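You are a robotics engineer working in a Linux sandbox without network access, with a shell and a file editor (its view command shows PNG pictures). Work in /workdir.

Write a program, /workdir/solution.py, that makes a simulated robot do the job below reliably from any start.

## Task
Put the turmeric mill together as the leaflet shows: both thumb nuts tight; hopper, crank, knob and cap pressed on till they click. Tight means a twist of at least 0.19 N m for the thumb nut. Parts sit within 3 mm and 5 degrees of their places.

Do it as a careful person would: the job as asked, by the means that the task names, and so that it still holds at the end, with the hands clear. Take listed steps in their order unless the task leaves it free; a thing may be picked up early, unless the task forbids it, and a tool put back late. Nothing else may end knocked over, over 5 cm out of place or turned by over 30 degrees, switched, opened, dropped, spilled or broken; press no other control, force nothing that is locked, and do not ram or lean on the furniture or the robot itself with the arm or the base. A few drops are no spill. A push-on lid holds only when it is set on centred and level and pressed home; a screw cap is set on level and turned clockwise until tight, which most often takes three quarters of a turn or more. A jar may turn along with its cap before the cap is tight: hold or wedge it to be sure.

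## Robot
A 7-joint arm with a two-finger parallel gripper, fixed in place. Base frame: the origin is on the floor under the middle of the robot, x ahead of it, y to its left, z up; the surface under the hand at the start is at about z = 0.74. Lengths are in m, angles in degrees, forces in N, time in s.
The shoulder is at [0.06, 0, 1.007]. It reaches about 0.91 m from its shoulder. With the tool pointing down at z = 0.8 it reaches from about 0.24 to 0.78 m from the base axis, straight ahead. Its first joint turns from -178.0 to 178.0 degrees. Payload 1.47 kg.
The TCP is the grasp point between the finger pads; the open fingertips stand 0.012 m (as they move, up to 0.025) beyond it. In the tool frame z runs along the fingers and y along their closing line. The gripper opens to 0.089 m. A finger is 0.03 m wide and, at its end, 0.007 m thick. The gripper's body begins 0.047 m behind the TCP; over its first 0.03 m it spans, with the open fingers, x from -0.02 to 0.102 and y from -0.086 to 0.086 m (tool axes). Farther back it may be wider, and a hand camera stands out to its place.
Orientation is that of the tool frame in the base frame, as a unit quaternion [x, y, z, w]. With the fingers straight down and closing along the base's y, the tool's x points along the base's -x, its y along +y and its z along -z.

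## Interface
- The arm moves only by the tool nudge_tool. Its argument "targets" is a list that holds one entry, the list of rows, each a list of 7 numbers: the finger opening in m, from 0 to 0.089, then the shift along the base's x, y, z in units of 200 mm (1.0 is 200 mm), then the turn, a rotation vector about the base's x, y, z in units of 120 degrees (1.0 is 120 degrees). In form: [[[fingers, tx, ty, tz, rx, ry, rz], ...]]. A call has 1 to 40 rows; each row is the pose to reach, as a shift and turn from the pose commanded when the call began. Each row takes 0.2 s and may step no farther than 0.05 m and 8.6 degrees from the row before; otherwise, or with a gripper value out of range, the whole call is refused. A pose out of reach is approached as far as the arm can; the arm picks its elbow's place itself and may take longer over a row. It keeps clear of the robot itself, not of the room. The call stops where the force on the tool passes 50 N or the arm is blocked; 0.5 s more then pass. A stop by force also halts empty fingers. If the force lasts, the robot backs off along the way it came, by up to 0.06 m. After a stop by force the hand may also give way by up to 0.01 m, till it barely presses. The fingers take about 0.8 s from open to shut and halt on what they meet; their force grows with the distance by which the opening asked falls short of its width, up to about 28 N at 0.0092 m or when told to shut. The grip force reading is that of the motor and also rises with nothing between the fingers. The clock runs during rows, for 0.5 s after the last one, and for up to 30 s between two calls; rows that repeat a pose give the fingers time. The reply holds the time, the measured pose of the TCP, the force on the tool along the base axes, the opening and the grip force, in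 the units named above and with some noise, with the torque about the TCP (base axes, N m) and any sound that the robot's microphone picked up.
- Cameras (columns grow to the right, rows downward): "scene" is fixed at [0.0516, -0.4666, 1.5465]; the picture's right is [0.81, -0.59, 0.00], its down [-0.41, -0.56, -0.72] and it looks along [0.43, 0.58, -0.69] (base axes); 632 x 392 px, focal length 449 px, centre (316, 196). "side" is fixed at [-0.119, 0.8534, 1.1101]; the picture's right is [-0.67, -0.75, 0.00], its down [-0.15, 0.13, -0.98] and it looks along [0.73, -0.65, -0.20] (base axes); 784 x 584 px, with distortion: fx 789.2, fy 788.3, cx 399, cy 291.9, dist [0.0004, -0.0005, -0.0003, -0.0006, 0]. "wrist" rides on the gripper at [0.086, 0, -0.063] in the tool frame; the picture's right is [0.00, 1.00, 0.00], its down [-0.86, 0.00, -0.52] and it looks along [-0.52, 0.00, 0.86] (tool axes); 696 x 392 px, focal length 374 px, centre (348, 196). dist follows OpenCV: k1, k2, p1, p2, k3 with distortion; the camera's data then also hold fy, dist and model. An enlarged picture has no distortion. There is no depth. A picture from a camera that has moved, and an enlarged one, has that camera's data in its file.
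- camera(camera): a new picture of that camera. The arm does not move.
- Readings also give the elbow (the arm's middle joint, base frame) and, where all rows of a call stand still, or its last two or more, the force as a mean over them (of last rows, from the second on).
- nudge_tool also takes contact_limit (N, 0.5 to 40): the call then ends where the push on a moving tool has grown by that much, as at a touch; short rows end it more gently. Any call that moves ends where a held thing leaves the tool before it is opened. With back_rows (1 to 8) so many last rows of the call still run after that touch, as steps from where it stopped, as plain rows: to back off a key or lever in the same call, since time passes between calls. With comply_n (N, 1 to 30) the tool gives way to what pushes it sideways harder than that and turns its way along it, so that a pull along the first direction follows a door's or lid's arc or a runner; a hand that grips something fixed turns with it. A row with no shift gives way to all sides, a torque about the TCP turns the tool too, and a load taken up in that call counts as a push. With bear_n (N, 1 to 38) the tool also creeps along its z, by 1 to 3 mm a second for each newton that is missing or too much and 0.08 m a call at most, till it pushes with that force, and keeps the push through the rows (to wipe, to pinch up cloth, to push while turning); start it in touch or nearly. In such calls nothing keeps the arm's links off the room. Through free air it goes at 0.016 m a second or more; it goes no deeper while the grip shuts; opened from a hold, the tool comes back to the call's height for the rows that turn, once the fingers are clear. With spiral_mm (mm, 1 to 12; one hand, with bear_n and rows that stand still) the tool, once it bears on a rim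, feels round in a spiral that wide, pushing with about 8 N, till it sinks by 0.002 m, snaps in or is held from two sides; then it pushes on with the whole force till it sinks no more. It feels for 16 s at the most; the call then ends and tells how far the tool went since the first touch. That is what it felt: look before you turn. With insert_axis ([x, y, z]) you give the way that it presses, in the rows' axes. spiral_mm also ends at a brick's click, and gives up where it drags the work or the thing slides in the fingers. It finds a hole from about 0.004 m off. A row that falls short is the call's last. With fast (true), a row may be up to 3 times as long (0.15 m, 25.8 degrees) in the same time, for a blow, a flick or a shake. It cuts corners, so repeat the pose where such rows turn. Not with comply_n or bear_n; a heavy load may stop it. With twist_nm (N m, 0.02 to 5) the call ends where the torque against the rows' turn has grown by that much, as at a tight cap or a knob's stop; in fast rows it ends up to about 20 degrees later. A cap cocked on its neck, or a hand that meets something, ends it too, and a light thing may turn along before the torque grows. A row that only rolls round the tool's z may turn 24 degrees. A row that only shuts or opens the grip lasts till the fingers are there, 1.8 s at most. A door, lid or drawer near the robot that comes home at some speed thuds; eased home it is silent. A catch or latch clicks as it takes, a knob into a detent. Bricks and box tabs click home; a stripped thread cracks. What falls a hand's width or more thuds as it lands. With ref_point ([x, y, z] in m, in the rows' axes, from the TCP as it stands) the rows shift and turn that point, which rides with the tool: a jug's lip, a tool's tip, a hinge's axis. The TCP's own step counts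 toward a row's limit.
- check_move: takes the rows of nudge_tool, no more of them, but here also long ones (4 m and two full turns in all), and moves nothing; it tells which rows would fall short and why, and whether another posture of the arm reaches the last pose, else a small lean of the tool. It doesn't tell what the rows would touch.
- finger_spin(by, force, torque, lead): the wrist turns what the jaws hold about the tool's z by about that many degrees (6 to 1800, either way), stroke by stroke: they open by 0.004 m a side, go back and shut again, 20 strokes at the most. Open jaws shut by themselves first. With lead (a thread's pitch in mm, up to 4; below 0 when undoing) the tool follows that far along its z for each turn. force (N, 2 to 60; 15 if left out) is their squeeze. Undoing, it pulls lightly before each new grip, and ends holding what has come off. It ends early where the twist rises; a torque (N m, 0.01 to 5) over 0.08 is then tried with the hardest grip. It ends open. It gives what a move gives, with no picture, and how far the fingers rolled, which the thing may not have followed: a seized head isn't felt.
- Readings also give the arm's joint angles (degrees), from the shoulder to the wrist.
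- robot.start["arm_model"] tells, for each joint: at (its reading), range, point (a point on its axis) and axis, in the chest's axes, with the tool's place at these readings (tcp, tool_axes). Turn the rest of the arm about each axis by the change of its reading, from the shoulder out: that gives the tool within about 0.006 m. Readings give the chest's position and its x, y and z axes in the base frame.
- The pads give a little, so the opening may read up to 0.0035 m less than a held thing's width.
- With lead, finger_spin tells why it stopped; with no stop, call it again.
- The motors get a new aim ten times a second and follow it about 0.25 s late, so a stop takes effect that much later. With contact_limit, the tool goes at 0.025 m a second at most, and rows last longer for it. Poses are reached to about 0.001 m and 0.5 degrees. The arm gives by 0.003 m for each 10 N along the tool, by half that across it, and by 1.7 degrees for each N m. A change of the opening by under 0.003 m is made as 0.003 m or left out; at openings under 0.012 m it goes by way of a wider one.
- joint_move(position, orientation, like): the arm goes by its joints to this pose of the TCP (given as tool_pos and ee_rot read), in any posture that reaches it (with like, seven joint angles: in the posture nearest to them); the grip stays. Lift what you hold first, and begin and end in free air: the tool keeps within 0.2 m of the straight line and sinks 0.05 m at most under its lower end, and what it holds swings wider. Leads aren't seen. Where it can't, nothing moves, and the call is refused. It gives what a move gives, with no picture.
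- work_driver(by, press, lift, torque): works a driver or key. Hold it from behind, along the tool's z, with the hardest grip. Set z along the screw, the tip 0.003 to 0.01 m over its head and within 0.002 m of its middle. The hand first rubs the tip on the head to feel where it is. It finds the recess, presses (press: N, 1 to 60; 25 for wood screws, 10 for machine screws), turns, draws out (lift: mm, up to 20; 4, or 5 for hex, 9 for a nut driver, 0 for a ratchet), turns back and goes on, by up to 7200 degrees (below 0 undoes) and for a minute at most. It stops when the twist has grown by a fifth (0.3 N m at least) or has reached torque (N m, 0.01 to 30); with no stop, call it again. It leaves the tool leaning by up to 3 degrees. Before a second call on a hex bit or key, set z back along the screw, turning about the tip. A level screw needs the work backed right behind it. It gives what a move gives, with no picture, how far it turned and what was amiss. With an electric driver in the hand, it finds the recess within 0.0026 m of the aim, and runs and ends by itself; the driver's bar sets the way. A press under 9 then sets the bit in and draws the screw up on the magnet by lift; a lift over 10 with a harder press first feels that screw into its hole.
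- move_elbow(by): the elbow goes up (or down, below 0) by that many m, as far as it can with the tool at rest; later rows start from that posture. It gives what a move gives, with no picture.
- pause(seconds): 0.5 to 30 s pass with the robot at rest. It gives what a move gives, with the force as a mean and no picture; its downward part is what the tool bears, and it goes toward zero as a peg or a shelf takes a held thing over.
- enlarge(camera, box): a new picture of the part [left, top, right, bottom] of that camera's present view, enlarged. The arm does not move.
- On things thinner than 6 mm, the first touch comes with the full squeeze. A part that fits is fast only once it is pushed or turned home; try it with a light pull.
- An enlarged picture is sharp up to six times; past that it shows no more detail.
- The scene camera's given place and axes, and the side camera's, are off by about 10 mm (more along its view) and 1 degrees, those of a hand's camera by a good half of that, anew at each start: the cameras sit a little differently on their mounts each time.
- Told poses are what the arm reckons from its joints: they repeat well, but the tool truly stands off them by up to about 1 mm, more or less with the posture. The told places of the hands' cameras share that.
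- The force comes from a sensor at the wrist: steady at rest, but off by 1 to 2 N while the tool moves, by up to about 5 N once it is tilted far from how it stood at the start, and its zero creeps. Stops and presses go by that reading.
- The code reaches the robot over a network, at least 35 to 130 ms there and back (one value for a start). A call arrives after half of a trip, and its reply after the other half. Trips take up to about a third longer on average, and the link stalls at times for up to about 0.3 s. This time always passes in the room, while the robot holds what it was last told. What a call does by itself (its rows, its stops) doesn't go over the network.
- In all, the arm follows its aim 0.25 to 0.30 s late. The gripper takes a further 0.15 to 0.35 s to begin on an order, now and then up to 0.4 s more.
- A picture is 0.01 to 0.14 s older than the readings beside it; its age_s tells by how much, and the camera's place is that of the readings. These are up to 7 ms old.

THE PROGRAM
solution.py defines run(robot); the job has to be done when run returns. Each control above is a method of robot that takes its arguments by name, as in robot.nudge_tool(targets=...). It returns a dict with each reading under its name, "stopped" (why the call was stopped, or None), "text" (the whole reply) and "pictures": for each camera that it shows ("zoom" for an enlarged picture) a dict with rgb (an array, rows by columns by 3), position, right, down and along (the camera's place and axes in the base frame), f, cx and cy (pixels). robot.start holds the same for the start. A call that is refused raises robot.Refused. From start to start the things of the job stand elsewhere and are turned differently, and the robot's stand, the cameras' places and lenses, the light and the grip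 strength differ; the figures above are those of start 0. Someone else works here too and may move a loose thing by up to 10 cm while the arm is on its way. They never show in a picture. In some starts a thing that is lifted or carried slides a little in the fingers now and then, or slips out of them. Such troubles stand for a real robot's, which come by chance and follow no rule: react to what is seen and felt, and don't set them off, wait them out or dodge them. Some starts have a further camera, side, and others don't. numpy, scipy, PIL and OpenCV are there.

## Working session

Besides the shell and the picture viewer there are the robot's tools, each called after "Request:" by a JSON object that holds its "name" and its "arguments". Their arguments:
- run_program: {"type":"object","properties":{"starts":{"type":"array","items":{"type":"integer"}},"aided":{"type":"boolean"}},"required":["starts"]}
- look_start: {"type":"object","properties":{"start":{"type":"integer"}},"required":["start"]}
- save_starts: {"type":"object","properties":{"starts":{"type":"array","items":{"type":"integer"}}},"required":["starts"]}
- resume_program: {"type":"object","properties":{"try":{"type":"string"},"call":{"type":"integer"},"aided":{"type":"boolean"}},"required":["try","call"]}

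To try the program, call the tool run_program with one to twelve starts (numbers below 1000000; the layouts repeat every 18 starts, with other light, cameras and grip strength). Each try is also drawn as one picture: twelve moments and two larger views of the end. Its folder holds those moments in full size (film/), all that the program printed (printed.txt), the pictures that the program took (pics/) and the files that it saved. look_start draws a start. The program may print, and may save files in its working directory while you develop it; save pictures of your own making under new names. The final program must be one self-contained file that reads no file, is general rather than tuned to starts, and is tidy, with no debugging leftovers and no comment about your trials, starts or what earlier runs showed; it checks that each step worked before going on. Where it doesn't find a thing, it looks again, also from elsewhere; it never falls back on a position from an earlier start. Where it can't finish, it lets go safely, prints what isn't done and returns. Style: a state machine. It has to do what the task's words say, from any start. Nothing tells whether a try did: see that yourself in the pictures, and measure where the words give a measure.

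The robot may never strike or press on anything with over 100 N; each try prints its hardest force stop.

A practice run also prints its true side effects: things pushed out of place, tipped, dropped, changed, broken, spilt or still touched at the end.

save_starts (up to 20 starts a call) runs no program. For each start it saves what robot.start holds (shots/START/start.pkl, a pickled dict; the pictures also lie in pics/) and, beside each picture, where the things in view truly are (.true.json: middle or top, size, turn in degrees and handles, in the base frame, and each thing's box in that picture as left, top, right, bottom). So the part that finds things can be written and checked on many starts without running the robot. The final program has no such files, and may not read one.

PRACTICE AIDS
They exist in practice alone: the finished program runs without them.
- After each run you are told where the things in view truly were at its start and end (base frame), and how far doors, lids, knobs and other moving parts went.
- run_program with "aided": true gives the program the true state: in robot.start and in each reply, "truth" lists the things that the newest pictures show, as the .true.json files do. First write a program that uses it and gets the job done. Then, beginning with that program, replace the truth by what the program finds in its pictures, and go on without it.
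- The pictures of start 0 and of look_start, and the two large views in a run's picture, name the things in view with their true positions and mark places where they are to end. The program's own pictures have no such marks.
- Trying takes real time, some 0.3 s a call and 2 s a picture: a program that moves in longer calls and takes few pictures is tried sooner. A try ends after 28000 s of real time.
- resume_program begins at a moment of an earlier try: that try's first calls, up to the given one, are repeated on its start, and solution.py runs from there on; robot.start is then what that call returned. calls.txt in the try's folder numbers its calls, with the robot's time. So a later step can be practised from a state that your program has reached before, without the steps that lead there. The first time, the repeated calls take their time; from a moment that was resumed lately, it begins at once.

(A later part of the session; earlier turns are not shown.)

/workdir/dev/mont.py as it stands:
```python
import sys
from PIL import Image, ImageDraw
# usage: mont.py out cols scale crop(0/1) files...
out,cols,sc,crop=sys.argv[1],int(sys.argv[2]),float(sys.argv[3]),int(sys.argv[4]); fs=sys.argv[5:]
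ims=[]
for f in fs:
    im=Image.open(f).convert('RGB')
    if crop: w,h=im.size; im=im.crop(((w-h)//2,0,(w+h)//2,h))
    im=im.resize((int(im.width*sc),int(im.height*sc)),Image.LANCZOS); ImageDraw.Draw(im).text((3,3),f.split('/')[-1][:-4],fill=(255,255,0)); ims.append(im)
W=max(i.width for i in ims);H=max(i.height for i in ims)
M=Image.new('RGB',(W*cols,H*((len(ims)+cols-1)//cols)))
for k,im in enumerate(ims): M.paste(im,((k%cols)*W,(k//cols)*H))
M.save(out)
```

View /workdir/runs/023_start0/film.png

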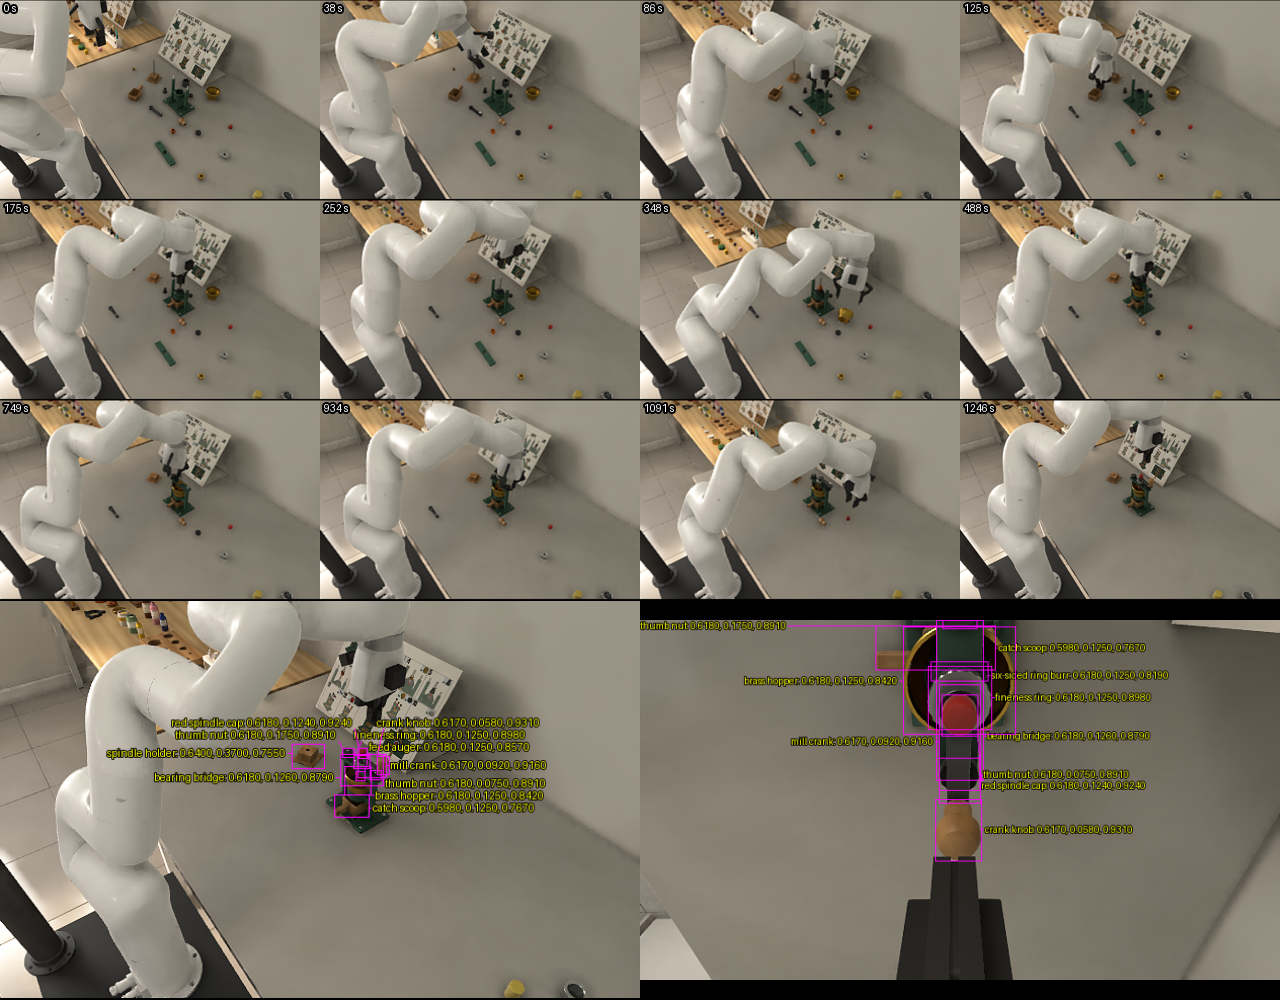

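```bash
cd /workdir && sed -n '/s093/,$p' runs/023_start0/log.txt | cut -c1-170 | grep -v "^  lower_in\|^  set_down\|nudge_ 5 t"; grep "inhand" runs/023_start0/log.txt | head -14 | cut -c1-100; python3 dev/mont.py pics/m1.png 4 0.8 1 runs/023_start0/s{068,093,081,051,054,037,036,057}*.jpg
```

```text
  inhand [-0.25  0.03  0.19] [ 0.  -4.3  0. ] 0.74 [  0.9  -0.6 198.3] s093
  sight [ -0.38   0.05 184.99] [0.68, 0.32] s094
   #542 nudge_ 6 t 1108.3 [  0.2   0.5 177.6] F [-0.5  0.   2.5] w 17.9  
  inhand [ 0.23 -0.   -0.24] [-0. -0. -0.] 0.79 [  0.    0.5 177.8] s095
  measure cap 0 [0.13 0.03 2.  ] [-0.1 -0.1 -0. ] [(2.0, 0.71), (2.2, 0.72), (2.4, 0.72)] s096
  press cap #549 t 1115.2
   #553 nudge_ 3 t 1121.6 [ -0.4   0.7 192.4] F [-0.6 -0.1  1.1] w 0.0 stopped in row 8: the force on the tool changed by as much a 
   #554 nudge_ t 1123.2 [ -0.4  -0.2 192.3] F [-0.3 -0.1  8.7] w 0.0  
   #555 nudge_ t 1124.5 [ -0.4  -0.3 192.2] F [-0.6  0.1 12.1] w 0.0  
   #556 nudge_ t 1125.7 [ -0.3  -0.4 192.1] F [-0.1  0.3 15.3] w 0.0  
   #557 nudge_ t 1127.0 [ -0.3  -0.8 191.8] F [ 0.1 -0.6 18.8] w 0.0  
   #558 nudge_ t 1128.2 [ -0.5  -1.5 191. ] F [ 0.9  0.3 20.6] w 0.0  {'heard': 'snap'}
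  measure cap 0 [ 0.01 -0.43  0.57] [-0.1 -0.1 -0. ] [(0.6, 0.72), (0.8, 0.72), (4.4, 0.4)] s097
== pick knob #564 t 1133.8 [0.553, -0.001, 0.753] tilt 90 lean -15 cost 2.87 [ 0.53 -0.04  0.75]
  found [ 0.03  0.29 -0.1 ] [ 0.   0.  -0.2] 0.82 s098
  route 1 9 z 74 cpu 0.03
  inhand [0.19 0.02 0.31] [0. 0. 0.] 0.87 [168.2 -89.6  27.5] s099
   #576 nudge_ 2 t 1156.8 [168.2 -89.9  12.3] F [-0.3  0.1  0.6] w 25.9 stopped in row 5: the force on the tool changed by as much a 
== pick knob #578 t 1159.7 [0.529, -0.044, 0.753] tilt 90 lean -35 cost 6.23 [ 0.53 -0.02  0.74]
  stock + knob(0.53,-0.02,T90)0.60 - cone burr(0.63,-0.62)0.02 fineness (0.53,-0.60)0.10 fineness (0.49,-0.68)0.10 knob(0.53,-0.03,T90)0.13 s100
  search knob #583 t 1169.9
== pick knob #583 t 1169.9 [0.525, -0.043, 0.753] tilt 90 lean -35 cost 5.94 [ 0.53 -0.02  0.74]
  found [ 0.13 -0.2  -0.1 ] [0.  0.  0.2] 0.67 s101
  route 1 17 z 75 cpu 0.06
  inhand [0.26 0.03 0.57] [0.  0.1 0. ] 0.7 [148.1 -89.7  14.5] s102
   #596 nudge_ 2 t 1188.9 [148.3 -89.2  -0. ] F [-0.7  0.2  0.6] w 25.6 stopped in row 5: the force on the tool changed by as much a 
== pick knob #598 t 1191.8 [0.529, -0.025, 0.74] tilt 0 lean 0 cost 0.42 seat
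  found [ 0.11 -0.    0.04] [0. 0. 0.] 0.64 s103
  route 3 29 z 153 cpu 0.12
  inhand [-0.02  0.03  0.08] [ 0.  -0.2  0. ] 0.77 [ 66.4   0.3 202.6] s104
  sight [ 66.29  -0.39 188.01] [0.85, 0.87] s105
   #614 nudge_ 6 t 1216.5 [ 66.2  -0.5 172.9] F [-1.2  0.   0.5] w 25.3  
  inhand [-0.08  0.03 -1.24] [ 0. -0. -0.] 0.79 [ 66.3  -0.4 174.1] s106
  measure knob 0 [ 0.1  -0.14  2.58] [ 0.2 -0.2 -0. ] [(2.6, 0.63), (2.9, 0.63), (3.2, 0.62)] s107
  press knob #621 t 1222.8
   #625 nudge_ 3 t 1229.1 [ 66.    0.2 211.5] F [-0.4 -0.2  1.3] w 0.0 stopped in row 8: the force on the tool changed by as much a 
   #626 nudge_ t 1230.7 [ 66.3  -0.3 211.2] F [-0.5 -0.3  7.2] w 0.0  
   #627 nudge_ t 1232.0 [ 66.3  -0.5 211. ] F [-0.4 -0.9 11.3] w 0.0  
   #628 nudge_ t 1233.2 [ 66.3  -1.  210.6] F [-0.1 -0.9 13.9] w 0.0  
   #629 nudge_ t 1234.5 [ 66.3  -1.3 210.4] F [-0.3 -0.8 18. ] w 0.0  
   #630 nudge_ t 1235.7 [ 67.   -1.6 209.5] F [ 0.3 -1.5 20.3] w 0.0  {'heard': 'snap'}
  measure knob 0 [ 0.13 -0.74  1.86] [ 0.1 -0.5 -0. ] [(1.9, 0.59), (2.2, 0.57), (2.5, 0.56)] s108
  inspect knob #635 t 1240.5
  measure scoop 0 [ 0.25 -0.32 -0.09] [0.  0.  0.2] [(-0.1, 0.74), (3.8, 0.69), (8.0, 0.68)] s109
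  measure crank 0 [ 0.03 -0.15  4.51] [ 0.  -0.1 -1. ] [(4.5, 0.66), (1.5, 0.57), (6.2, 0.63)] s110
END t 1245.3 cpu 94.22 todo 0
  inhand [-0.25  0.05 -0.18] [-0.  0. -0.] 0.9 [  0.2  -1.  102.2] s003
  inhand [-0.13 -0.02  0.08] [-0.  0. -0.] 0.93 [-0.2  0.4 66.7] s005
  inhand [-1.11  0.05  1.61] [-0.  0. -0.] 0.8 [-174.8 -291.    13.3] s008
  inhand [-0.07 -0.13  0.61] [-0.  0. -0.] 0.76 [  0.  -74.8  22. ] s010
  inhand [ 0.01 -0.05 -0.21] [ 0. -0.  0.] 0.84 [  0.6   0.1 110.6] s014
  inhand [ 0.47 -0.06 -0.  ] [0. 0. 0.] 0.84 [-0.5  0.1 56. ] s016
  inhand [0.25 0.03 0.32] [ 0. -0.  0.] 0.88 [  0.1   0.6 198.7] s019
  inhand [ 0.2   0.01 -0.18] [-0.  0. -0.] 0.93 [ -0.   -0.1 120.2] s021
  inhand [-0.72  0.04  0.45] [-0.  0.  0.] 0.88 [  1.1   0.2 199.2] s024
  inhand [-0.09  0.02  0.09] [-0. -0.  0.] 0.85 [  0.3   0.5 105. ] s026
  inhand [ 0.34 -0.09 -0.05] [ 0. -0. -0.] 0.77 [ -0.1   0.  199.3] s030
  inhand [-0.26 -0.06  0.17] [ 0.  0. -0.] 0.75 [  0.5  -0.7 119. ] s032
  inhand [-0.99 -0.1   1.21] [-0.   0.2  0. ] 0.76 [165.7  11.3  40.8] s037
  inhand [-0.26  0.08  1.13] [-0.   0.2 -0. ] 0.78 [154.7  31.1  14. ] s041
```

View /workdir/pics/m1.png

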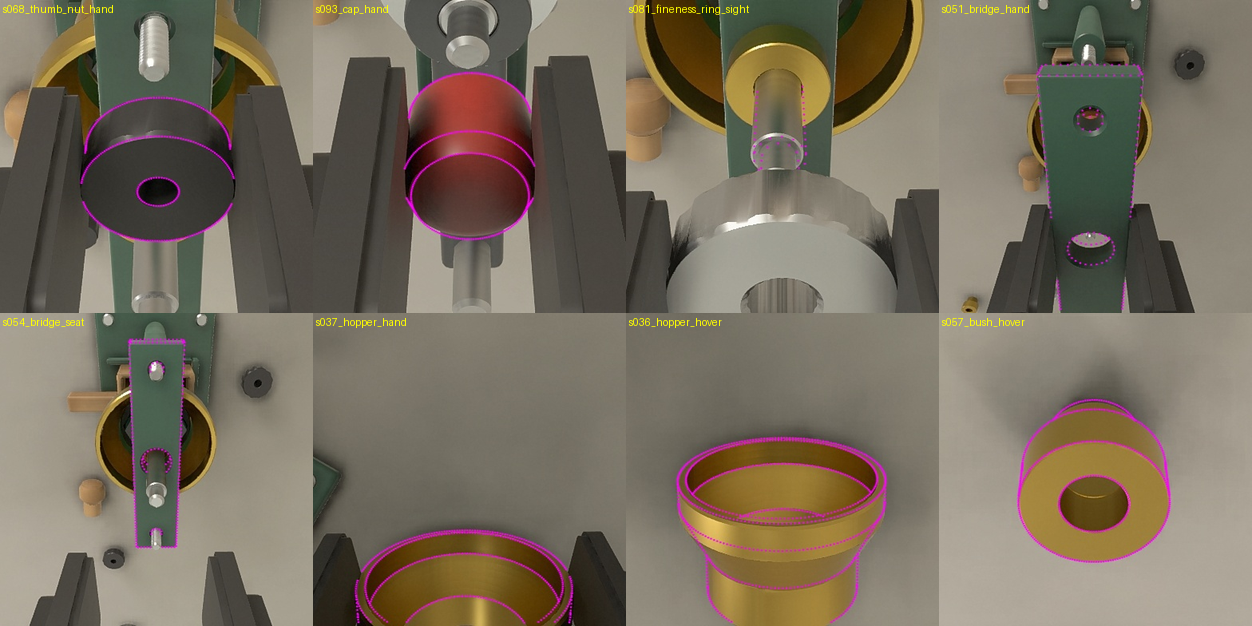

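```bash
cd /workdir && wc -l dev/p*.py dev/x_dev.py && cat dev/p0_head.py dev/p1_shapes.py
```

```text
   102 dev/p0_head.py
   169 dev/p1_shapes.py
   191 dev/p2_parts.py
   288 dev/p3_vision.py
   183 dev/p4_arm.py
   269 dev/p5_plan.py
   250 dev/p6_bench.py
    88 dev/p7_hand.py
   435 dev/p8_job.py
    86 dev/x_dev.py
  2061 total
"""Puts the turmeric mill together as its leaflet shows.

The hand camera does the seeing: drawn shapes are fitted to the edges in its pictures.
A state machine takes the parts in the leaflet's order: find, pick, fit, check.
"""
import copy
import itertools
import math
from dataclasses import dataclass
from functools import cached_property, lru_cache

import cv2
import numpy as np
from scipy.optimize import least_squares
from scipy.spatial import cKDTree
from scipy.spatial.distance import cdist
from scipy.spatial.transform import Rotation

MM = 0.001
TABLE_Z = 0.74
UP = np.array([0.0, 0.0, 1.0])


# ---------------------------------------------------------------- geometry

def unit(v):
    return v / (np.linalg.norm(v, axis=-1, keepdims=True) + 1e-12)


def wrap(angle, period=360.0):
    return (angle + period / 2) % period - period / 2


def turn(vector):
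    """The rotation matrix of a rotation vector in degrees."""
    return Rotation.from_rotvec(np.asarray(vector, float), degrees=True).as_matrix()


def turn_vector(matrix):
    return Rotation.from_matrix(matrix).as_rotvec(degrees=True)


def heading(v):
    return math.degrees(math.atan2(v[1], v[0]))


def level(angle):
    """The level unit vector with this heading."""
    return np.array([math.cos(math.radians(angle)), math.sin(math.radians(angle)), 0.0])


def angle_between(a, b):
    return math.degrees(math.atan2(np.linalg.norm(np.cross(a, b)), np.dot(a, b)))


class Pose:
    """A place p and an attitude R."""

    def __init__(self, p=(0, 0, 0), R=None):
        self.p = np.array(p, float)
        self.R = np.eye(3) if R is None else np.array(R, float)

    def __matmul__(self, other):
        return Pose(self.p + self.R @ other.p, self.R @ other.R)

    def inverse(self):
        return Pose(-self.R.T @ self.p, self.R.T)

    def outer(self, points):
        return np.asarray(points) @ self.R.T + self.p

    def inner(self, points):
        return (np.asarray(points) - self.p) @ self.R

    def shifted(self, by):
        return Pose(self.p + by, self.R)

    def turned(self, vector, about=None):
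        about = self.p if about is None else about
        R = turn(vector)
        return Pose(about + R @ (self.p - about), R @ self.R)

    def towards(self, other, share):
        step = turn_vector(other.R @ self.R.T)
        return Pose(self.p + share * (other.p - self.p), turn(share * step) @ self.R)

    def gap(self, other):
        """Distance and angle to another pose."""
        return np.linalg.norm(other.p - self.p), np.linalg.norm(turn_vector(other.R @ self.R.T))

    @property
    def axis(self):
        return self.R[:, 2]

    @property
    def yaw(self):
        return heading(self.R[:, 0])


def upright(p, yaw=0.0):
    return Pose(p, turn([0, 0, yaw]))


# ---------------------------------------------------------------- shapes (given in mm)

class Turned:
    """A round piece: (z, radius) pairs from the bottom up. A cut takes material away."""

    def __init__(self, profile, at=(0, 0), cut=False):
        self.z, self.r = np.array(profile, float).T * MM
        self.at, self.cut = np.array([*at, 0.0]) * MM, cut
        self.low = self.at + [-self.r.max(), -self.r.max(), self.z[0]]
        self.high = self.at + [self.r.max(), self.r.max(), self.z[-1]]

    def depth(self, P):
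        z = P[..., 2]
        side = np.interp(z, self.z, self.r) - np.hypot(P[..., 0] - self.at[0], P[..., 1] - self.at[1])
        return np.minimum(side, np.minimum(z - self.z[0], self.z[-1] - z))

    def ring(self, z, r, step):
        a = np.linspace(0, 2 * np.pi, max(10, int(2 * np.pi * r / step)), endpoint=False)
        out = np.c_[np.cos(a), np.sin(a), 0 * a]
        return self.at + z * UP + r * out, np.cross(UP, out)

    def hull(self, step):
        between = np.arange(self.z[0] + 2 * step, self.z[-1] - step, 2 * step)
        rings = [*zip(self.z, self.r), *zip(between, np.interp(between, self.z, self.r))]
        return np.vstack([self.ring(z, r, step)[0] for z, r in rings])

    def edges(self, eye, step):
        for z, r in zip(self.z, self.r):
            yield self.ring(z, r, step)
        if self.cut:
            return
        e = eye - self.at
        for z0, r0, z1, r1 in zip(self.z, self.r, self.z[1:], self.r[1:]):
            if z1 - z0 < 1.2 * MM:
                continue
            cosine = (r0 + (r1 - r0) / (z1 - z0) * (e[2] - z0)) / (math.hypot(e[0], e[1]) + 1e-9)
            if abs(cosine) < 1:
                for side in (-1, 1):
                    out = level(heading(e) + side * math.degrees(math.acos(cosine)))
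                    yield line_points(self.at + z0 * UP + r0 * out, self.at + z1 * UP + r1 * out, step)


class Prism:
    """A convex outline, its corners anticlockwise, drawn up from z0 to z1."""

    def __init__(self, corners, z0, z1, cut=False):
        self.corners = np.c_[np.array(corners, float) * MM, np.zeros(len(corners))]
        self.z0, self.z1, self.cut = z0 * MM, z1 * MM, cut
        self.normals = unit(np.cross(np.roll(self.corners, -1, 0) - self.corners, UP))
        self.offsets = (self.normals * self.corners).sum(1)
        self.low, self.high = self.corners.min(0) + self.z0 * UP, self.corners.max(0) + self.z1 * UP

    def depth(self, P):
        depth = np.minimum(P[..., 2] - self.z0, self.z1 - P[..., 2])
        for normal, offset in zip(self.normals, self.offsets):
            depth = np.minimum(depth, offset - P[..., 0] * normal[0] - P[..., 1] * normal[1])
        return depth

    def hull(self, step):
        return np.vstack([points for points, _ in self.edges(None, step)])

    def edges(self, eye, step):
        for a, b in zip(self.corners, np.roll(self.corners, -1, 0)):
            yield line_points(a + self.z0 * UP, b + self.z0 * UP, step)
            yield line_points(a + self.z1 * UP, b + self.z1 * UP, step)
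            yield line_points(a + self.z0 * UP, a + self.z1 * UP, step)


class Block:
    """A box with rounded edges, which show only where they are its outline."""

    cut = False

    def __init__(self, x0, x1, y0, y1, z0, z1, radius):
        self.hull = box(x0, x1, y0, y1, z0, z1).hull
        self.low, self.high, self.radius = np.array([x0, y0, z0]) * MM, np.array([x1, y1, z1]) * MM, radius * MM
        self.middle, self.core = (self.low + self.high) / 2, (self.high - self.low) / 2 - self.radius

    def depth(self, P):
        beyond = np.abs(P - self.middle) - self.core
        return self.radius - np.linalg.norm(np.maximum(beyond, 0), axis=-1) - np.minimum(beyond.max(-1), 0)

    def edges(self, eye, step):
        for along, sides in itertools.product(np.eye(3), itertools.product((-1, 1), repeat=2)):
            corner = sides[0] * np.roll(along, 1) + sides[1] * np.roll(along, 2)
            middle = self.middle + corner * self.core
            out = unit(np.cross(along, eye - middle))
            out *= np.sign(out @ corner)
            if (out * corner >= 0).all():
                middle = middle + self.radius * out
                yield line_points(middle - along * self.core, middle + along * self.core, step)


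def line_points(a, b, step):
    count = max(1, round(np.linalg.norm(b - a) / step))
    share = (np.arange(count)[:, None] + 0.5) / count
    return a + share * (b - a), np.tile(unit(b - a), (count, 1))


def box(x0, x1, y0, y1, z0, z1, cut=False):
    return Prism([(x0, y0), (x1, y0), (x1, y1), (x0, y1)], z0, z1, cut)


def hexagon(flats, z0, z1, cut=False):
    return Prism([flats / math.sqrt(3) * level(30 + 60 * k)[:2] for k in range(6)], z0, z1, cut)


def bore(radius, z0, z1, at=(0, 0)):
    return Turned([(z0, radius), (z1, radius)], at, cut=True)


class Shape:
    """A solid made of pieces."""

    def __init__(self, *pieces):
        self.pieces = pieces
        self.low = np.min([piece.low for piece in pieces], 0)
        self.high = np.max([piece.high for piece in pieces], 0)
        self.middle = (self.low + self.high) / 2
        self.size = float((self.high - self.low).max())
        self.lumps = [piece.hull(4 * MM) for piece in pieces if not piece.cut]
        self.hull = np.vstack(self.lumps)

    def contains(self, P, margin):
        """Which points lie deeper in the material than margin (or near it, if that is negative)."""
        P = np.asarray(P)
        found = np.zeros(P.shape[:-1], bool)
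        near = ((P > self.low + min(margin, 0)) & (P < self.high - min(margin, 0))).all(-1)
        Q = P[near]
        inside = np.zeros(len(Q), bool)
        for piece in self.pieces:
            if not piece.cut:
                inside |= piece.depth(Q) > margin
        for piece in self.pieces:
            if piece.cut:
                inside &= piece.depth(Q) < -margin
        found[near] = inside
        return found

    def hides(self, P, eye):
        """Which points the solid hides from the eye."""
        rays = unit(eye - P)
        with np.errstate(divide="ignore", invalid="ignore"):
            ends = np.stack([(self.low - P) / rays, (self.high - P) / rays])
        first = np.maximum(np.nanmax(ends.min(0), 1), 0.3 * MM)
        last = np.nanmin(ends.max(0), 1)
        through = np.flatnonzero(last > first)
        share = np.linspace(0, 1, 48) ** 1.6
        along = first[through, None] + (last - first)[through, None] * share
        hidden = np.zeros(len(P), bool)
        hidden[through] = self.contains(P[through, None] + along[..., None] * rays[through, None], 0.1 * MM).any(1)
        return hidden

    def edges(self, eye, step):
        """Points on the edges that the eye sees, and the edges' directions."""
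        parts = [edge for piece in self.pieces for edge in piece.edges(eye, step)]
        P, T = np.vstack([p for p, _ in parts]), np.vstack([t for _, t in parts])
        seen = ~self.hides(P, eye)
        return P[seen], T[seen]

    @lru_cache(maxsize=None)
    def sketch(self, bearing, slant):
        """A few of the edge points that are seen from this direction."""
        way = math.sin(math.radians(slant)) * level(bearing) + math.cos(math.radians(slant)) * UP
        P, T = self.edges(self.middle + 0.35 * way, self.size / 16)
        chosen = np.linspace(0, len(P) - 1, min(len(P), 90)).astype(int)
        return P[chosen], T[chosen]
```

```bash
cd /workdir && cat dev/p2_parts.py
```

```text
# ---------------------------------------------------------------- the mill and its parts
# The mill's axes, as the leaflet's reader sees it: x to the right, y to the back, z up from the table.

POST_X = 50
PIN_X = 66


def mill_shape():
    pieces = [box(-68.6, 68.6, -47.4, 47.4, 0.8, 9.8), box(-31, 31, 31.4, 36, 9.8, 21.8),
              Turned([(53.9, 27), (80, 27), (80, 24.5), (87.1, 24.5), (88, 23.6)]),
              hexagon(37, 62, 87.2, cut=True), hexagon(39, 87.9, 88, cut=True),
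              bore(5.35, 66.3, 66.4), bore(7.35, 66.3, 66.4)]
    for side in (-1, 1):
        pieces += [Turned([(9.8, 8), (133.6, 8), (133.6, 3), (157, 3), (158, 2)], (side * POST_X, 0)),
                   box(side * 28.8 - 2.1, side * 28.8 + 2.1, -39.5, 31.4, 9.8, 17.3),
                   box(side * 34.5 - 8.5, side * 34.5 + 8.5, -6.8, 6.8, 57, 72.9)]
        pieces += [Turned([(9.8, 4.1), (10.6, 4.1)], (side * 59.2, y)) for y in (-37.1, 37.1)]
    return Shape(*pieces)


def leaflet_shape():
    shape = Shape(box(-211, 211, 0, 2, 0, 297), box(-202, 202, -0.01, 0, 7.5, 93), *LEAFLET_PLAN.pieces)
    shape.hull = MM * np.array([(x, 0, z) for x in np.linspace(-211, 211, 43) for z in np.linspace(0, 297, 31)])
    return shape


def tube(profile, radius):
    return Shape(Turned(profile), bore(radius, profile[0][0], profile[-1][0]))


@dataclass(frozen=True)
class Hold:
    """Where the jaws take a part (mm): about this point, reaching dip below it, turned by a multiple of step.

    Jaws that come askew by some degrees turn the part to their own line as they shut.
    """
    point: tuple
    width: float
    dip: float
    spin: float = 0
    step: float = 15
    askew: float = 0


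@dataclass(frozen=True)
class Kind:
    """A kind of part. The first hold is the one for fitting it; period is the turn after which it looks the same.

    tilts are the angles of its axis from the vertical at which it can rest, the one that it comes in first.
    """
    name: str
    colour: str
    shape: Shape
    holds: tuple = ()
    period: float = 0
    tilts: tuple = (0, 90, 180)

    def stance(self, tilt):
        return resting(self.shape, turn([0, tilt, 0]), np.zeros(3))


def resting(shape, R, spot):
    """The pose of a shape with this attitude whose middle is over a spot of the table."""
    middle = R @ shape.middle
    return Pose(spot - [middle[0], middle[1], 0 if R[2, 2] > 0.9999 else (shape.hull @ R[2]).min()], R)


MILL = Kind("mill", "green", mill_shape())
LEAFLET_PLAN = Shape(box(98, 179.5, -0.01, 0, 24.5, 79.4))
LEAFLET_STANCE = Pose([0, 0, 2 * MM], turn([-30, 0, 0]))
LEAFLET = Kind("leaflet", "green", leaflet_shape())
HOLDER = Kind("spindle holder", "wood", Shape(box(-34, 34, -34, 34, 0, 4), box(-21.5, 21.5, -21.5, 21.5, 4, 29.3),
                                              bore(6, 4, 29.3)), period=90, tilts=(0,))
RING_BURR = Kind("ring burr", "dark", Shape(hexagon(36, 0, 34), bore(13.4, 0, 34)),
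                 (Hold((0, 0, 29), 36, 7, 90, 60),), period=60)
SCOOP = Kind("scoop", "wood", Shape(Block(-26.1, -21.2, -30, 30, 0, 33.6, 2), Block(21.2, 26.1, -30, 30, 0, 33.6, 2),
                                    Block(-26.1, 26.1, -30, -26, 0, 33.6, 2), Block(-26.1, 26.1, 26, 30, 0, 33.6, 2),
                                    Block(-7.1, 7.1, -72.2, -28, 12.8, 26.9, 3.5), box(-21.2, 21.2, -26, 26, 2, 2.4)),
             (Hold((0, -54, 20), 14, 8, 90, 180), Hold((0, 0, 24), 52, 10, 90, 180), Hold((0, 0, 31), 60, 2.5, 0, 180)),
             period=360)
SPINDLE = Kind("spindle", "steel", Shape(Turned([(0, 4), (1, 5), (119.5, 5), (119.5, 3.5), (128, 3.5), (129, 2.5)])),
               (Hold((0, 0, 100), 10, 14),), tilts=(90,))
SPACER = Kind("spacer", "brass", tube([(0.3, 8), (11.7, 8)], 5.35), (Hold((0, 0, 6), 16, 4),), tilts=(0, 90))
CONE_BURR = Kind("cone burr", "dark", tube([(0, 12.2), (16, 8), (27, 8)], 5.35), (Hold((0, 0, 22), 16, 5),),
                 tilts=(0, 99, 180))
AUGER = Kind("auger", "orange", Shape(Turned([(0, 7.9), (20, 7.9)]), Turned([(3, 10.5), (16.5, 10.5)]), bore(5.8, 0, 20)),
             (Hold((0, 0, 10), 21, 7),), tilts=(0, 90))
HOPPER = Kind("hopper", "brass", Shape(Turned([(0, 28), (16.5, 28), (35, 37), (43.7, 37)]),
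                                       Turned([(0, 24.9), (16.5, 24.9), (33, 34.1), (43.7, 34.1)], cut=True)),
              (Hold((0, 0, 39), 74, 5),), tilts=(0, 76, 180))
BRIDGE = Kind("bridge", "green", Shape(box(-61.9, 61.9, -12.9, 12.9, 0.2, 9.7), bore(8.25, 0.2, 9.7),
                                       bore(3.35, 0.2, 9.7, (-POST_X, 0)), bore(3.35, 0.2, 9.7, (POST_X, 0))),
              tuple(Hold((0, 0, 5), 25.8, 3.5, 0, 180, askew) for askew in (0, -35, 35)), period=180, tilts=(0,))
BUSH = Kind("bush", "brass", tube([(0, 7.8), (9, 7.8), (9, 11.5), (17.9, 11.5)], 5.35), (Hold((0, 0, 13.5), 23, 3),))
THUMB_NUT = Kind("thumb nut", "dark", tube([(0, 7.5), (5, 7.5), (5, 12.7), (13.8, 12.7)], 3.45),
                 (Hold((0, 0, 9.5), 25.4, 4),))
FINENESS_RING = Kind("fineness ring", "steel", tube([(0.3, 17.6), (10.2, 17.6), (11, 17)], 5.5),
                     (Hold((0, 0, 5.5), 35.2, 3.5),), tilts=(0, 90))
CRANK = Kind("crank", "dark", Shape(Turned([(0.2, 11), (11.7, 11)]), box(9, 73.9, -6.9, 6.9, 0.6, 7.6), bore(5.3, 0.2, 11.7),
                                    Turned([(7.6, 4), (23.2, 4), (24.2, 3)], (PIN_X, 0))),
             (Hold((0, 0, 6), 22, 4, 0, 180), Hold((PIN_X, 0, 16), 8, 7)), period=360, tilts=(0,))
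CAP = Kind("cap", "red", Shape(Turned([(0, 9), (12, 9), (14.6, 7.7)]), bore(3.9, 0, 9)), (Hold((0, 0, 7), 18, 4),))
KNOB = Kind("knob", "wood", Shape(Turned([(0, 9), (15.3, 9), (21, 13), (30.2, 13), (35, 10.3), (38, 5.5)]), bore(4.7, 0, 15)),
            (Hold((0, 0, 26), 26, 9),), tilts=(90, 0))


@dataclass(frozen=True)
class Press:
    """Where the fingertips press a part home (mm): this high over its foot, and this far to the front of its axis."""
    top: float
    opening: float = 0
    front: float = 0
    lean: float = 0


@dataclass(frozen=True, eq=False)
class Job:
    """One part of the leaflet. Heights are those of the part's foot over the table, in mm.

    The part meets its mate at entry and is let go at release. yaws are the hand's, in the mill's axes.
    """
    kind: Kind
    seat: tuple
    entry: float
    release: float
    mate: Kind = None
    yaws: tuple = (0, 180)
    leans: tuple = (0, 10, 20)
    press: Press = None


JOBS = [
    Job(RING_BURR, (0, 0, 62), 88, 67, yaws=(30, 150, 210, 330)),
    Job(SCOOP, (0, 0.8, 10), 10, 10, yaws=(270,), leans=(15, 25)),
    Job(SPINDLE, (0, 0, 56), 96, 56, yaws=(0, 180, 270), leans=(0, 10, 20, 30, 40)),
    Job(SPACER, (0, 0, 68), 185, 120, SPINDLE),
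    Job(CONE_BURR, (0, 0, 80), 185, 105, SPINDLE),
    Job(AUGER, (0, 0, 107), 185, 119, SPINDLE),
    Job(HOPPER, (0, 0, 80), 185, 88, press=Press(44.5, front=37, lean=25)),
    Job(BRIDGE, (0, 0, 134), 185, 134),
    Job(BUSH, (0, 0, 135), 185, 135, SPINDLE),
    Job(THUMB_NUT, (-POST_X, 0, 144), 158, 149, leans=(0,)),
    Job(THUMB_NUT, (POST_X, 0, 144), 158, 149, leans=(0,)),
    Job(FINENESS_RING, (0, 0, 153), 185, 153, SPINDLE),
    Job(CRANK, (0, 0, 164), 185, 165, SPINDLE, yaws=(180, 0), press=Press(12, opening=12)),
    Job(CAP, (0, 0, 176), 185, 177, SPINDLE, press=Press(15)),
    Job(KNOB, (PIN_X, 0, 172), 188, 173, CRANK, yaws=(0, 180, 270), press=Press(38)),
]


def quarter_turns(kind, tilt):
    """How often a part has to be turned and put down till it stands upright. The spindle is turned in the hand."""
    return 0 if kind is SPINDLE else round(tilt / 90)


@dataclass(eq=False)
class Thing:
    """Something on the table or on the mill, and how surely it was seen."""
    kind: Kind
    pose: Pose
    score: float = 1.0
    loose: bool = True

    @property
    def shape(self):
        return self.kind.shape

    @property
    def points(self):
        return self.pose.outer(self.shape.hull)

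    @property
    def middle(self):
        return self.pose.outer(self.shape.middle)

    @property
    def tilt(self):
        return angle_between(self.pose.axis, UP)

    @property
    def turns(self):
        """Whether a turn about the vertical shows."""
        return bool(self.kind.period) or abs(self.pose.axis[2]) < 0.9

    @property
    def quarter_turns(self):
        return quarter_turns(self.kind, self.tilt)

    def at(self, pose):
        return Thing(self.kind, pose, self.score)
```

```bash
cd /workdir && cat dev/p3_vision.py
```

```text
# ---------------------------------------------------------------- seeing

WIDE_OPEN = 0.089
TOLD_CAMERA = Pose([0.0862, 0, -0.0632], turn([0, -31.13, 0]) @ turn([0, 0, 90]))


class View:
    """A picture with its camera. The camera's x is right, its y down, its z ahead."""

    def __init__(self, picture, mount, opening=WIDE_OPEN):
        axes = np.array([picture["right"], picture["down"], picture["along"]]).T
        self.told = Pose(picture["position"], Rotation.from_matrix(axes).as_matrix())
        self.mount = mount
        self.f, self.centre = picture["f"], np.array([picture["cx"], picture["cy"]]) - 0.5
        self.rgb = np.ascontiguousarray(picture["rgb"])
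        self.extent = np.array(self.rgb.shape[1::-1])
        self.tones = cv2.GaussianBlur(np.log(self.rgb.astype(np.float32) + 20), (0, 0), 0.8)
        self.tool = self.told @ TOLD_CAMERA.inverse()
        self.opening = opening

    @property
    def camera(self):
        return self.told @ self.mount

    def project(self, P, camera=None):
        Q = (camera or self.camera).inner(P)
        return self.centre + self.f * Q[..., :2] / np.maximum(Q[..., 2:], 1e-3)

    def rays(self, pixels):
        Q = (np.asarray(pixels, float) - self.centre) / self.f
        return np.concatenate([Q, np.ones_like(Q[..., :1])], -1) @ self.camera.R.T

    def at_height(self, pixels, z):
        rays, eye = self.rays(pixels), self.camera.p
        return eye + rays * (z - eye[2]) / np.minimum(rays[..., 2:], -1e-3)

    def pixel_size(self, point):
        return max(self.camera.inner(point)[2], 0.02) / self.f

    def shows(self, pixels, margin=2):
        return ((pixels > margin) & (pixels < self.extent - 1 - margin)).all(-1)

    def sample(self, image, pixels):
        pixels = np.asarray(pixels, np.float32)
        flat = pixels.reshape(len(pixels), -1, 2)
        values = cv2.remap(image, flat, None, cv2.INTER_LINEAR, borderMode=cv2.BORDER_REPLICATE)
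        return values.reshape(pixels.shape[:-1] + image.shape[2:])

    def silhouette(self, shape, pose):
        mask = np.zeros(self.extent[::-1], np.uint8)
        for lump in shape.lumps:
            points = pose.outer(lump)
            pixels = self.project(points[self.camera.inner(points)[:, 2] > 0.02])
            if len(pixels) > 2:
                cv2.fillConvexPoly(mask, cv2.convexHull(np.int32(pixels * 8)), 1, shift=3)
        return mask


class Outline:
    """The edges of a shape that one view should show."""

    NOISE = 0.012
    CLEAR = 0.03

    def __init__(self, view, shape, pose, screens=(), count=60):
        self.view = view
        eye = view.camera.p
        self.pixel = view.pixel_size(pose.outer(shape.middle))
        P, T = shape.edges(pose.inner(eye), max(shape.size / count, 2.5 * self.pixel))
        seen = view.shows(view.project(pose.outer(P)), 3)
        for screen, place in screens:
            seen &= ~screen.hides(place.inner(pose.outer(P)), place.inner(eye))
        self.P, self.T, self.share = P[seen], T[seen], seen.mean()

    def pixels(self, pose):
        """Where the edge points fall, and the directions across the edges."""
        pixels = self.view.project(pose.outer(self.P))
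        along = unit(self.view.project(pose.outer(self.P + 0.1 * MM * self.T)) - pixels)
        return pixels, along[:, ::-1] * [-1, 1]

    def match(self, pose, reach):
        """The likeliest edge within reach pixels of each point: its offset, normal and strength."""
        pixels, across = self.pixels(pose)
        span = int(reach) + 1
        line = pixels[:, None] + np.arange(-span - 2, span + 3)[:, None] * across[:, None]
        beside = across[:, None, ::-1] * [-1, 1]
        tones = sum(self.view.sample(self.view.tones, line + k * beside) for k in (-1.5, 0, 1.5)) / 3
        slope = np.linalg.norm(tones[:, 2:] - tones[:, :-2], axis=2) / 2
        steps = np.arange(-span, span + 1)
        left, mid, right = slope[:, :-2], slope[:, 1:-1], slope[:, 2:]
        strength = np.where((mid > left) & (mid >= right), np.clip(mid - self.NOISE, 0, None), 0)
        strength = strength / (strength + self.CLEAR)
        best = (strength * np.exp(-2 * (steps / reach) ** 2)).argmax(1)
        pick = np.arange(len(best)), best
        bend = np.minimum(left[pick] - 2 * mid[pick] + right[pick], -1e-9)
        return steps[best] + np.clip(0.5 * (left[pick] - right[pick]) / bend, -0.5, 0.5), across, strength[pick]

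    def equations(self, pose, pivot, reach):
        """How far (mm) each point is from its edge, and how shifting and turning the shape or the camera acts on that."""
        reach = max(reach * MM / self.pixel, 2.0)
        offset, across, strength = self.match(pose, reach)
        X, camera = pose.outer(self.P), self.view.camera
        Q = camera.inner(X)
        pull = np.c_[across, -(across * Q[:, :2]).sum(1) / Q[:, 2]]
        push = pull @ camera.R.T
        degree = math.radians(1) / MM
        J = np.c_[push, np.cross(X - pivot, push) * degree, -pull, -np.cross(Q, pull) * degree]
        size = Q[:, 2] / self.view.f / MM
        return J, offset * size, strength / (0.4 + size) ** 2, reach * size / 2.5

    def support(self, pose):
        """For each point, how plainly the picture has an edge there (0 to 1)."""
        reach = max(0.7 * MM / self.pixel, 2.0)
        offset, _, strength = self.match(pose, reach)
        return np.minimum(1.5 * strength, 1) * np.exp(-3 * (offset / reach) ** 2)


def fit(views, shape, pose, slack, reaches=(3, 2, 1.2, 0.7, 0.5), screens=(), pivot=None, axes=None, mount=None):
    """Draws a shape onto the edges in the views. Returns its pose and the share of its edges that is seen.

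    slack tells how far it may be off: three shifts (mm) and three turns (degrees) along the axes.
    A given mount is the camera's, and is put right as well.
    """
    pivot = shape.middle if pivot is None else pivot
    axes = np.eye(3) if axes is None else axes
    slack = np.r_[slack, (10, 10, 10, 1, 1, 1) if mount else np.zeros(6)]
    ways = np.kron(np.diag([1, 1, 0, 0]), axes) + np.kron(np.diag([0, 0, 1, 1]), np.eye(3))
    ways = (ways * slack)[:, slack > 0]
    gone = np.zeros(ways.shape[1])
    drawn_at = None
    for reach in reaches:
        if drawn_at is None or mount or np.any(np.array(pose.gap(drawn_at)) > (0.8 * MM, 2)):
            outlines = [Outline(view, shape, pose, screens) for view in views]
            outlines, drawn_at = [outline for outline in outlines if len(outline.P) > 5], pose
        if not outlines:
            return pose, 0.0
        rows = [outline.equations(pose, pose.outer(pivot), reach) for outline in outlines]
        J, miss, weight, scale = (np.concatenate(column) for column in zip(*rows))
        J, x = J @ ways, np.zeros(len(gone))
        for _ in range(5):
            w = weight / (1 + ((J @ x - miss) / scale) ** 2) ** 2
            x = np.linalg.solve(J.T @ (w[:, None] * J) + np.eye(len(x)), J.T @ (w * miss) - gone)
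        gone += x
        step = ways @ x
        pose = pose.turned(step[3:6], pose.outer(pivot)).shifted(step[:3] * MM)
        if mount:
            mount.p, mount.R = mount.outer(step[6:9] * MM), mount.R @ turn(step[9:])
    return pose, float(np.concatenate([outline.support(pose) for outline in outlines]).mean())


# A hue is the pair log(red / green), log(blue / green), less the table's: its angle, spread and least size.
HUES = {"red": (-3, 22, 0.45), "orange": (-45, 16, 0.55), "wood": (-56, 14, 0.24),
        "brass": (-75, 12, 0.33), "green": (196, 25, 0.18)}


def shades(view):
    return cv2.GaussianBlur(np.log(view.rgb.astype(np.float32) + 8), (0, 0), 0.8)


def ramp(value, none, full):
    return np.clip((value - none) / (full - none), 0, 1)


def blurred(image, sigma):
    return cv2.GaussianBlur(image, (0, 0), sigma)


def widened(mask, radius):
    return cv2.dilate(mask, cv2.getStructuringElement(cv2.MORPH_ELLIPSE, (2 * int(radius) + 1,) * 2))


class Finder:
    """Searches one view for shapes that rest on the table: by colour first, then by their edges."""

    GRID = 36

    def __init__(self, view, table_shade, table_z, screens=()):
        self.view, self.table_z = view, table_z
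        self.screens = [(finger_shape(view.opening), view.tool), *screens]
        self.pixel = view.pixel_size(view.at_height(view.centre, table_z))
        self.free = np.ones(view.extent[::-1], np.float32)
        for shape, pose in self.screens:
            self.free[widened(view.silhouette(shape, pose), 1 + 2 * MM / self.pixel) > 0] = 0
        red, green, blue = cv2.split(shades(view) - table_shade.astype(np.float32))
        self.strength, self.hue = cv2.cartToPolar(red - green, blue - green, angleInDegrees=True)
        light = (red + green + blue) / 3
        self.contrast = light - self.surroundings(np.where(self.free > 0, light, 0))

    def surroundings(self, image):
        """The median over a hand's width about each pixel."""
        small = cv2.resize(image, None, fx=self.pixel / 0.005, fy=self.pixel / 0.005, interpolation=cv2.INTER_AREA)
        small = cv2.medianBlur(np.uint8(np.clip(small * 64 + 160, 0, 255)), 21)
        return cv2.resize((np.float32(small) - 160) / 64, image.shape[::-1])

    @lru_cache(maxsize=16)
    def colour(self, name):
        """For each pixel, how well it suits a colour (0 to 1)."""
        if name in HUES:
            angle, spread, least = HUES[name]
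            suits = np.exp(-0.5 * (wrap(self.hue - angle) / spread) ** 4) * ramp(self.strength, 0.75 * least, 1.15 * least)
        elif name == "dark":
            suits = ramp(self.strength, 0.24, 0.14) * ramp(self.contrast, -0.3, -0.6)
        else:
            detail = np.abs(self.contrast - blurred(self.contrast, 2 * MM / self.pixel))
            suits = ramp(self.strength, 0.26, 0.16) * ramp(blurred(detail, 3 * MM / self.pixel), 0.012, 0.05)
            suits *= ramp(self.contrast, -1.0, -0.7)
        return np.float32(suits * self.free)

    def seeds(self, colour, size):
        """Pixels about which a thing of this colour and size may lie."""
        amount = blurred(self.colour(colour), size / 6 / self.pixel)
        span = 2 * int(size / 2.5 / self.pixel) + 1
        rows, columns = np.nonzero((amount == cv2.dilate(amount, np.ones((span, span)))) & (amount > 0.15))
        seeds = []
        for k in np.argsort(-amount[rows, columns]):
            pixel = np.array([columns[k], rows[k]], float)
            if all(np.abs(pixel - other).max() > span / 2 for other in seeds):
                seeds.append(pixel)
        return seeds

    def patch(self, pixel, size, colour):
        """A coarse view about a pixel, with the edge strength in eight directions and the colour."""
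        view, half = self.view, int(1.4 * self.GRID)
        scale = min(1.0, self.GRID * view.pixel_size(view.at_height(pixel, self.table_z)) / size)
        patch = copy.copy(view)
        patch.f, patch.centre = view.f * scale, (view.centre - pixel) * scale + half
        patch.extent = np.array([2 * half + 1] * 2)
        span = round(patch.extent[0] / scale)
        corner = np.array([[1, 0, (span - 1) / 2 - pixel[0]], [0, 1, (span - 1) / 2 - pixel[1]]])
        tones, colour, free = (cv2.resize(cv2.warpAffine(layer, corner, (span, span)), tuple(patch.extent),
                                          interpolation=cv2.INTER_AREA)
                               for layer in (view.tones, self.colour(colour), self.free))
        gx, gy = (cv2.Sobel(tones, -1, *way, scale=1 / 8) for way in ((1, 0), (0, 1)))
        slopes = np.array([np.linalg.norm(gx * way[0] + gy * way[1], axis=2) for way in map(level, np.arange(8) * 22.5)])
        slopes = np.clip(slopes - np.roll(slopes, 4, 0) - Outline.NOISE, 0, None) * (cv2.erode(free, None) > 0.9)
        edges = np.array([blurred(cv2.dilate(layer / (layer + 0.05), None), 0.8) for layer in np.float32(slopes)])
        return patch, edges, colour

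    def slide(self, patch, edges, colour, shape, pose, reach):
        """Slides a shape over a patch. Returns the best score and the pose that has it."""
        middle = pose.outer(shape.middle)
        way = pose.inner(patch.camera.p) - shape.middle
        P, T = shape.sketch(15 * round(heading(way) / 15), 10 * round(angle_between(way, UP) / 10))
        pixels = patch.project(pose.outer(P))
        along = patch.project(pose.outer(P + MM * T)) - pixels
        layer = np.round(np.arctan2(along[:, 0], -along[:, 1]) / np.pi * 8).astype(int) % 8
        column, row = np.clip(np.round(pixels).astype(int) - reach, 0, patch.extent - 2 * reach - 1).T
        windows = np.lib.stride_tricks.sliding_window_view(edges, (2 * reach + 1,) * 2, (1, 2))
        inside = patch.silhouette(shape, pose)[reach:-reach, reach:-reach]
        rim = widened(inside, 4) - widened(inside, 1)
        kernel = np.float32(inside / max(inside.sum(), 1) - 0.7 * rim / max(rim.sum(), 1))
        score = windows[layer, row, column].mean(0) * (0.2 + cv2.matchTemplate(colour, kernel, cv2.TM_CCORR))
        best = np.array(np.unravel_index(score.argmax(), score.shape))[::-1] - reach
        return score.max(), pose.shifted(patch.at_height(patch.project(middle) + best, middle[2]) - middle)

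    def suit(self, shape, pose, colour):
        """How well the colour fills a shape's silhouette and ends at its rim."""
        inside = self.view.silhouette(shape, pose)
        gap = 1 + 1.5 * MM / self.pixel
        rim = widened(inside, 3 * gap) - widened(inside, gap)
        shares = [(self.colour(colour) * mask).sum() / max((self.free * mask).sum(), 1) for mask in (inside, rim)]
        return float(ramp(shares[0], 0, 0.6) * (1 - 0.7 * shares[1]))

    def search(self, shape, colour, stance, yaws, within):
        """Yields (score, pose) for each place where the shape may stand in its stance."""
        height = self.table_z + stance.outer(shape.middle)[2]
        for seed in self.seeds(colour, shape.size):
            spot = self.view.at_height(seed, height)
            if not within(spot):
                continue
            patch = self.patch(seed, shape.size, colour)
            poses = [upright([0, 0, self.table_z], yaw) @ stance for yaw in yaws]
            poses = [pose.shifted(spot - pose.outer(shape.middle)) for pose in poses]
            tries = sorted((self.slide(*patch, shape, pose, self.GRID // 2) for pose in poses), key=lambda t: -t[0])
            tries = [self.slide(*patch, shape, pose, 4) for _, pose in tries[:6]]
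            score, pose = max(tries, key=lambda t: t[0])
            if score > 0.12:
                yield self.judge(shape, colour, pose, len(yaws) > 1)

    def judge(self, shape, colour, pose, turns):
        """Fits a shape that is roughly in place. Returns its score and pose."""
        reach = max(shape.size / self.GRID * 1.5, 2.5 * self.pixel) / MM
        pose, support = fit([self.view], shape, pose, (5, 5, 0, 0, 0, 10 * turns),
                            reach * np.array([1, 0.7, 0.4, 0.2]), self.screens)
        seen = min(1.0, 1.25 * Outline(self.view, shape, pose, self.screens).share)
        return support * seen * self.suit(shape, pose, colour), pose
```

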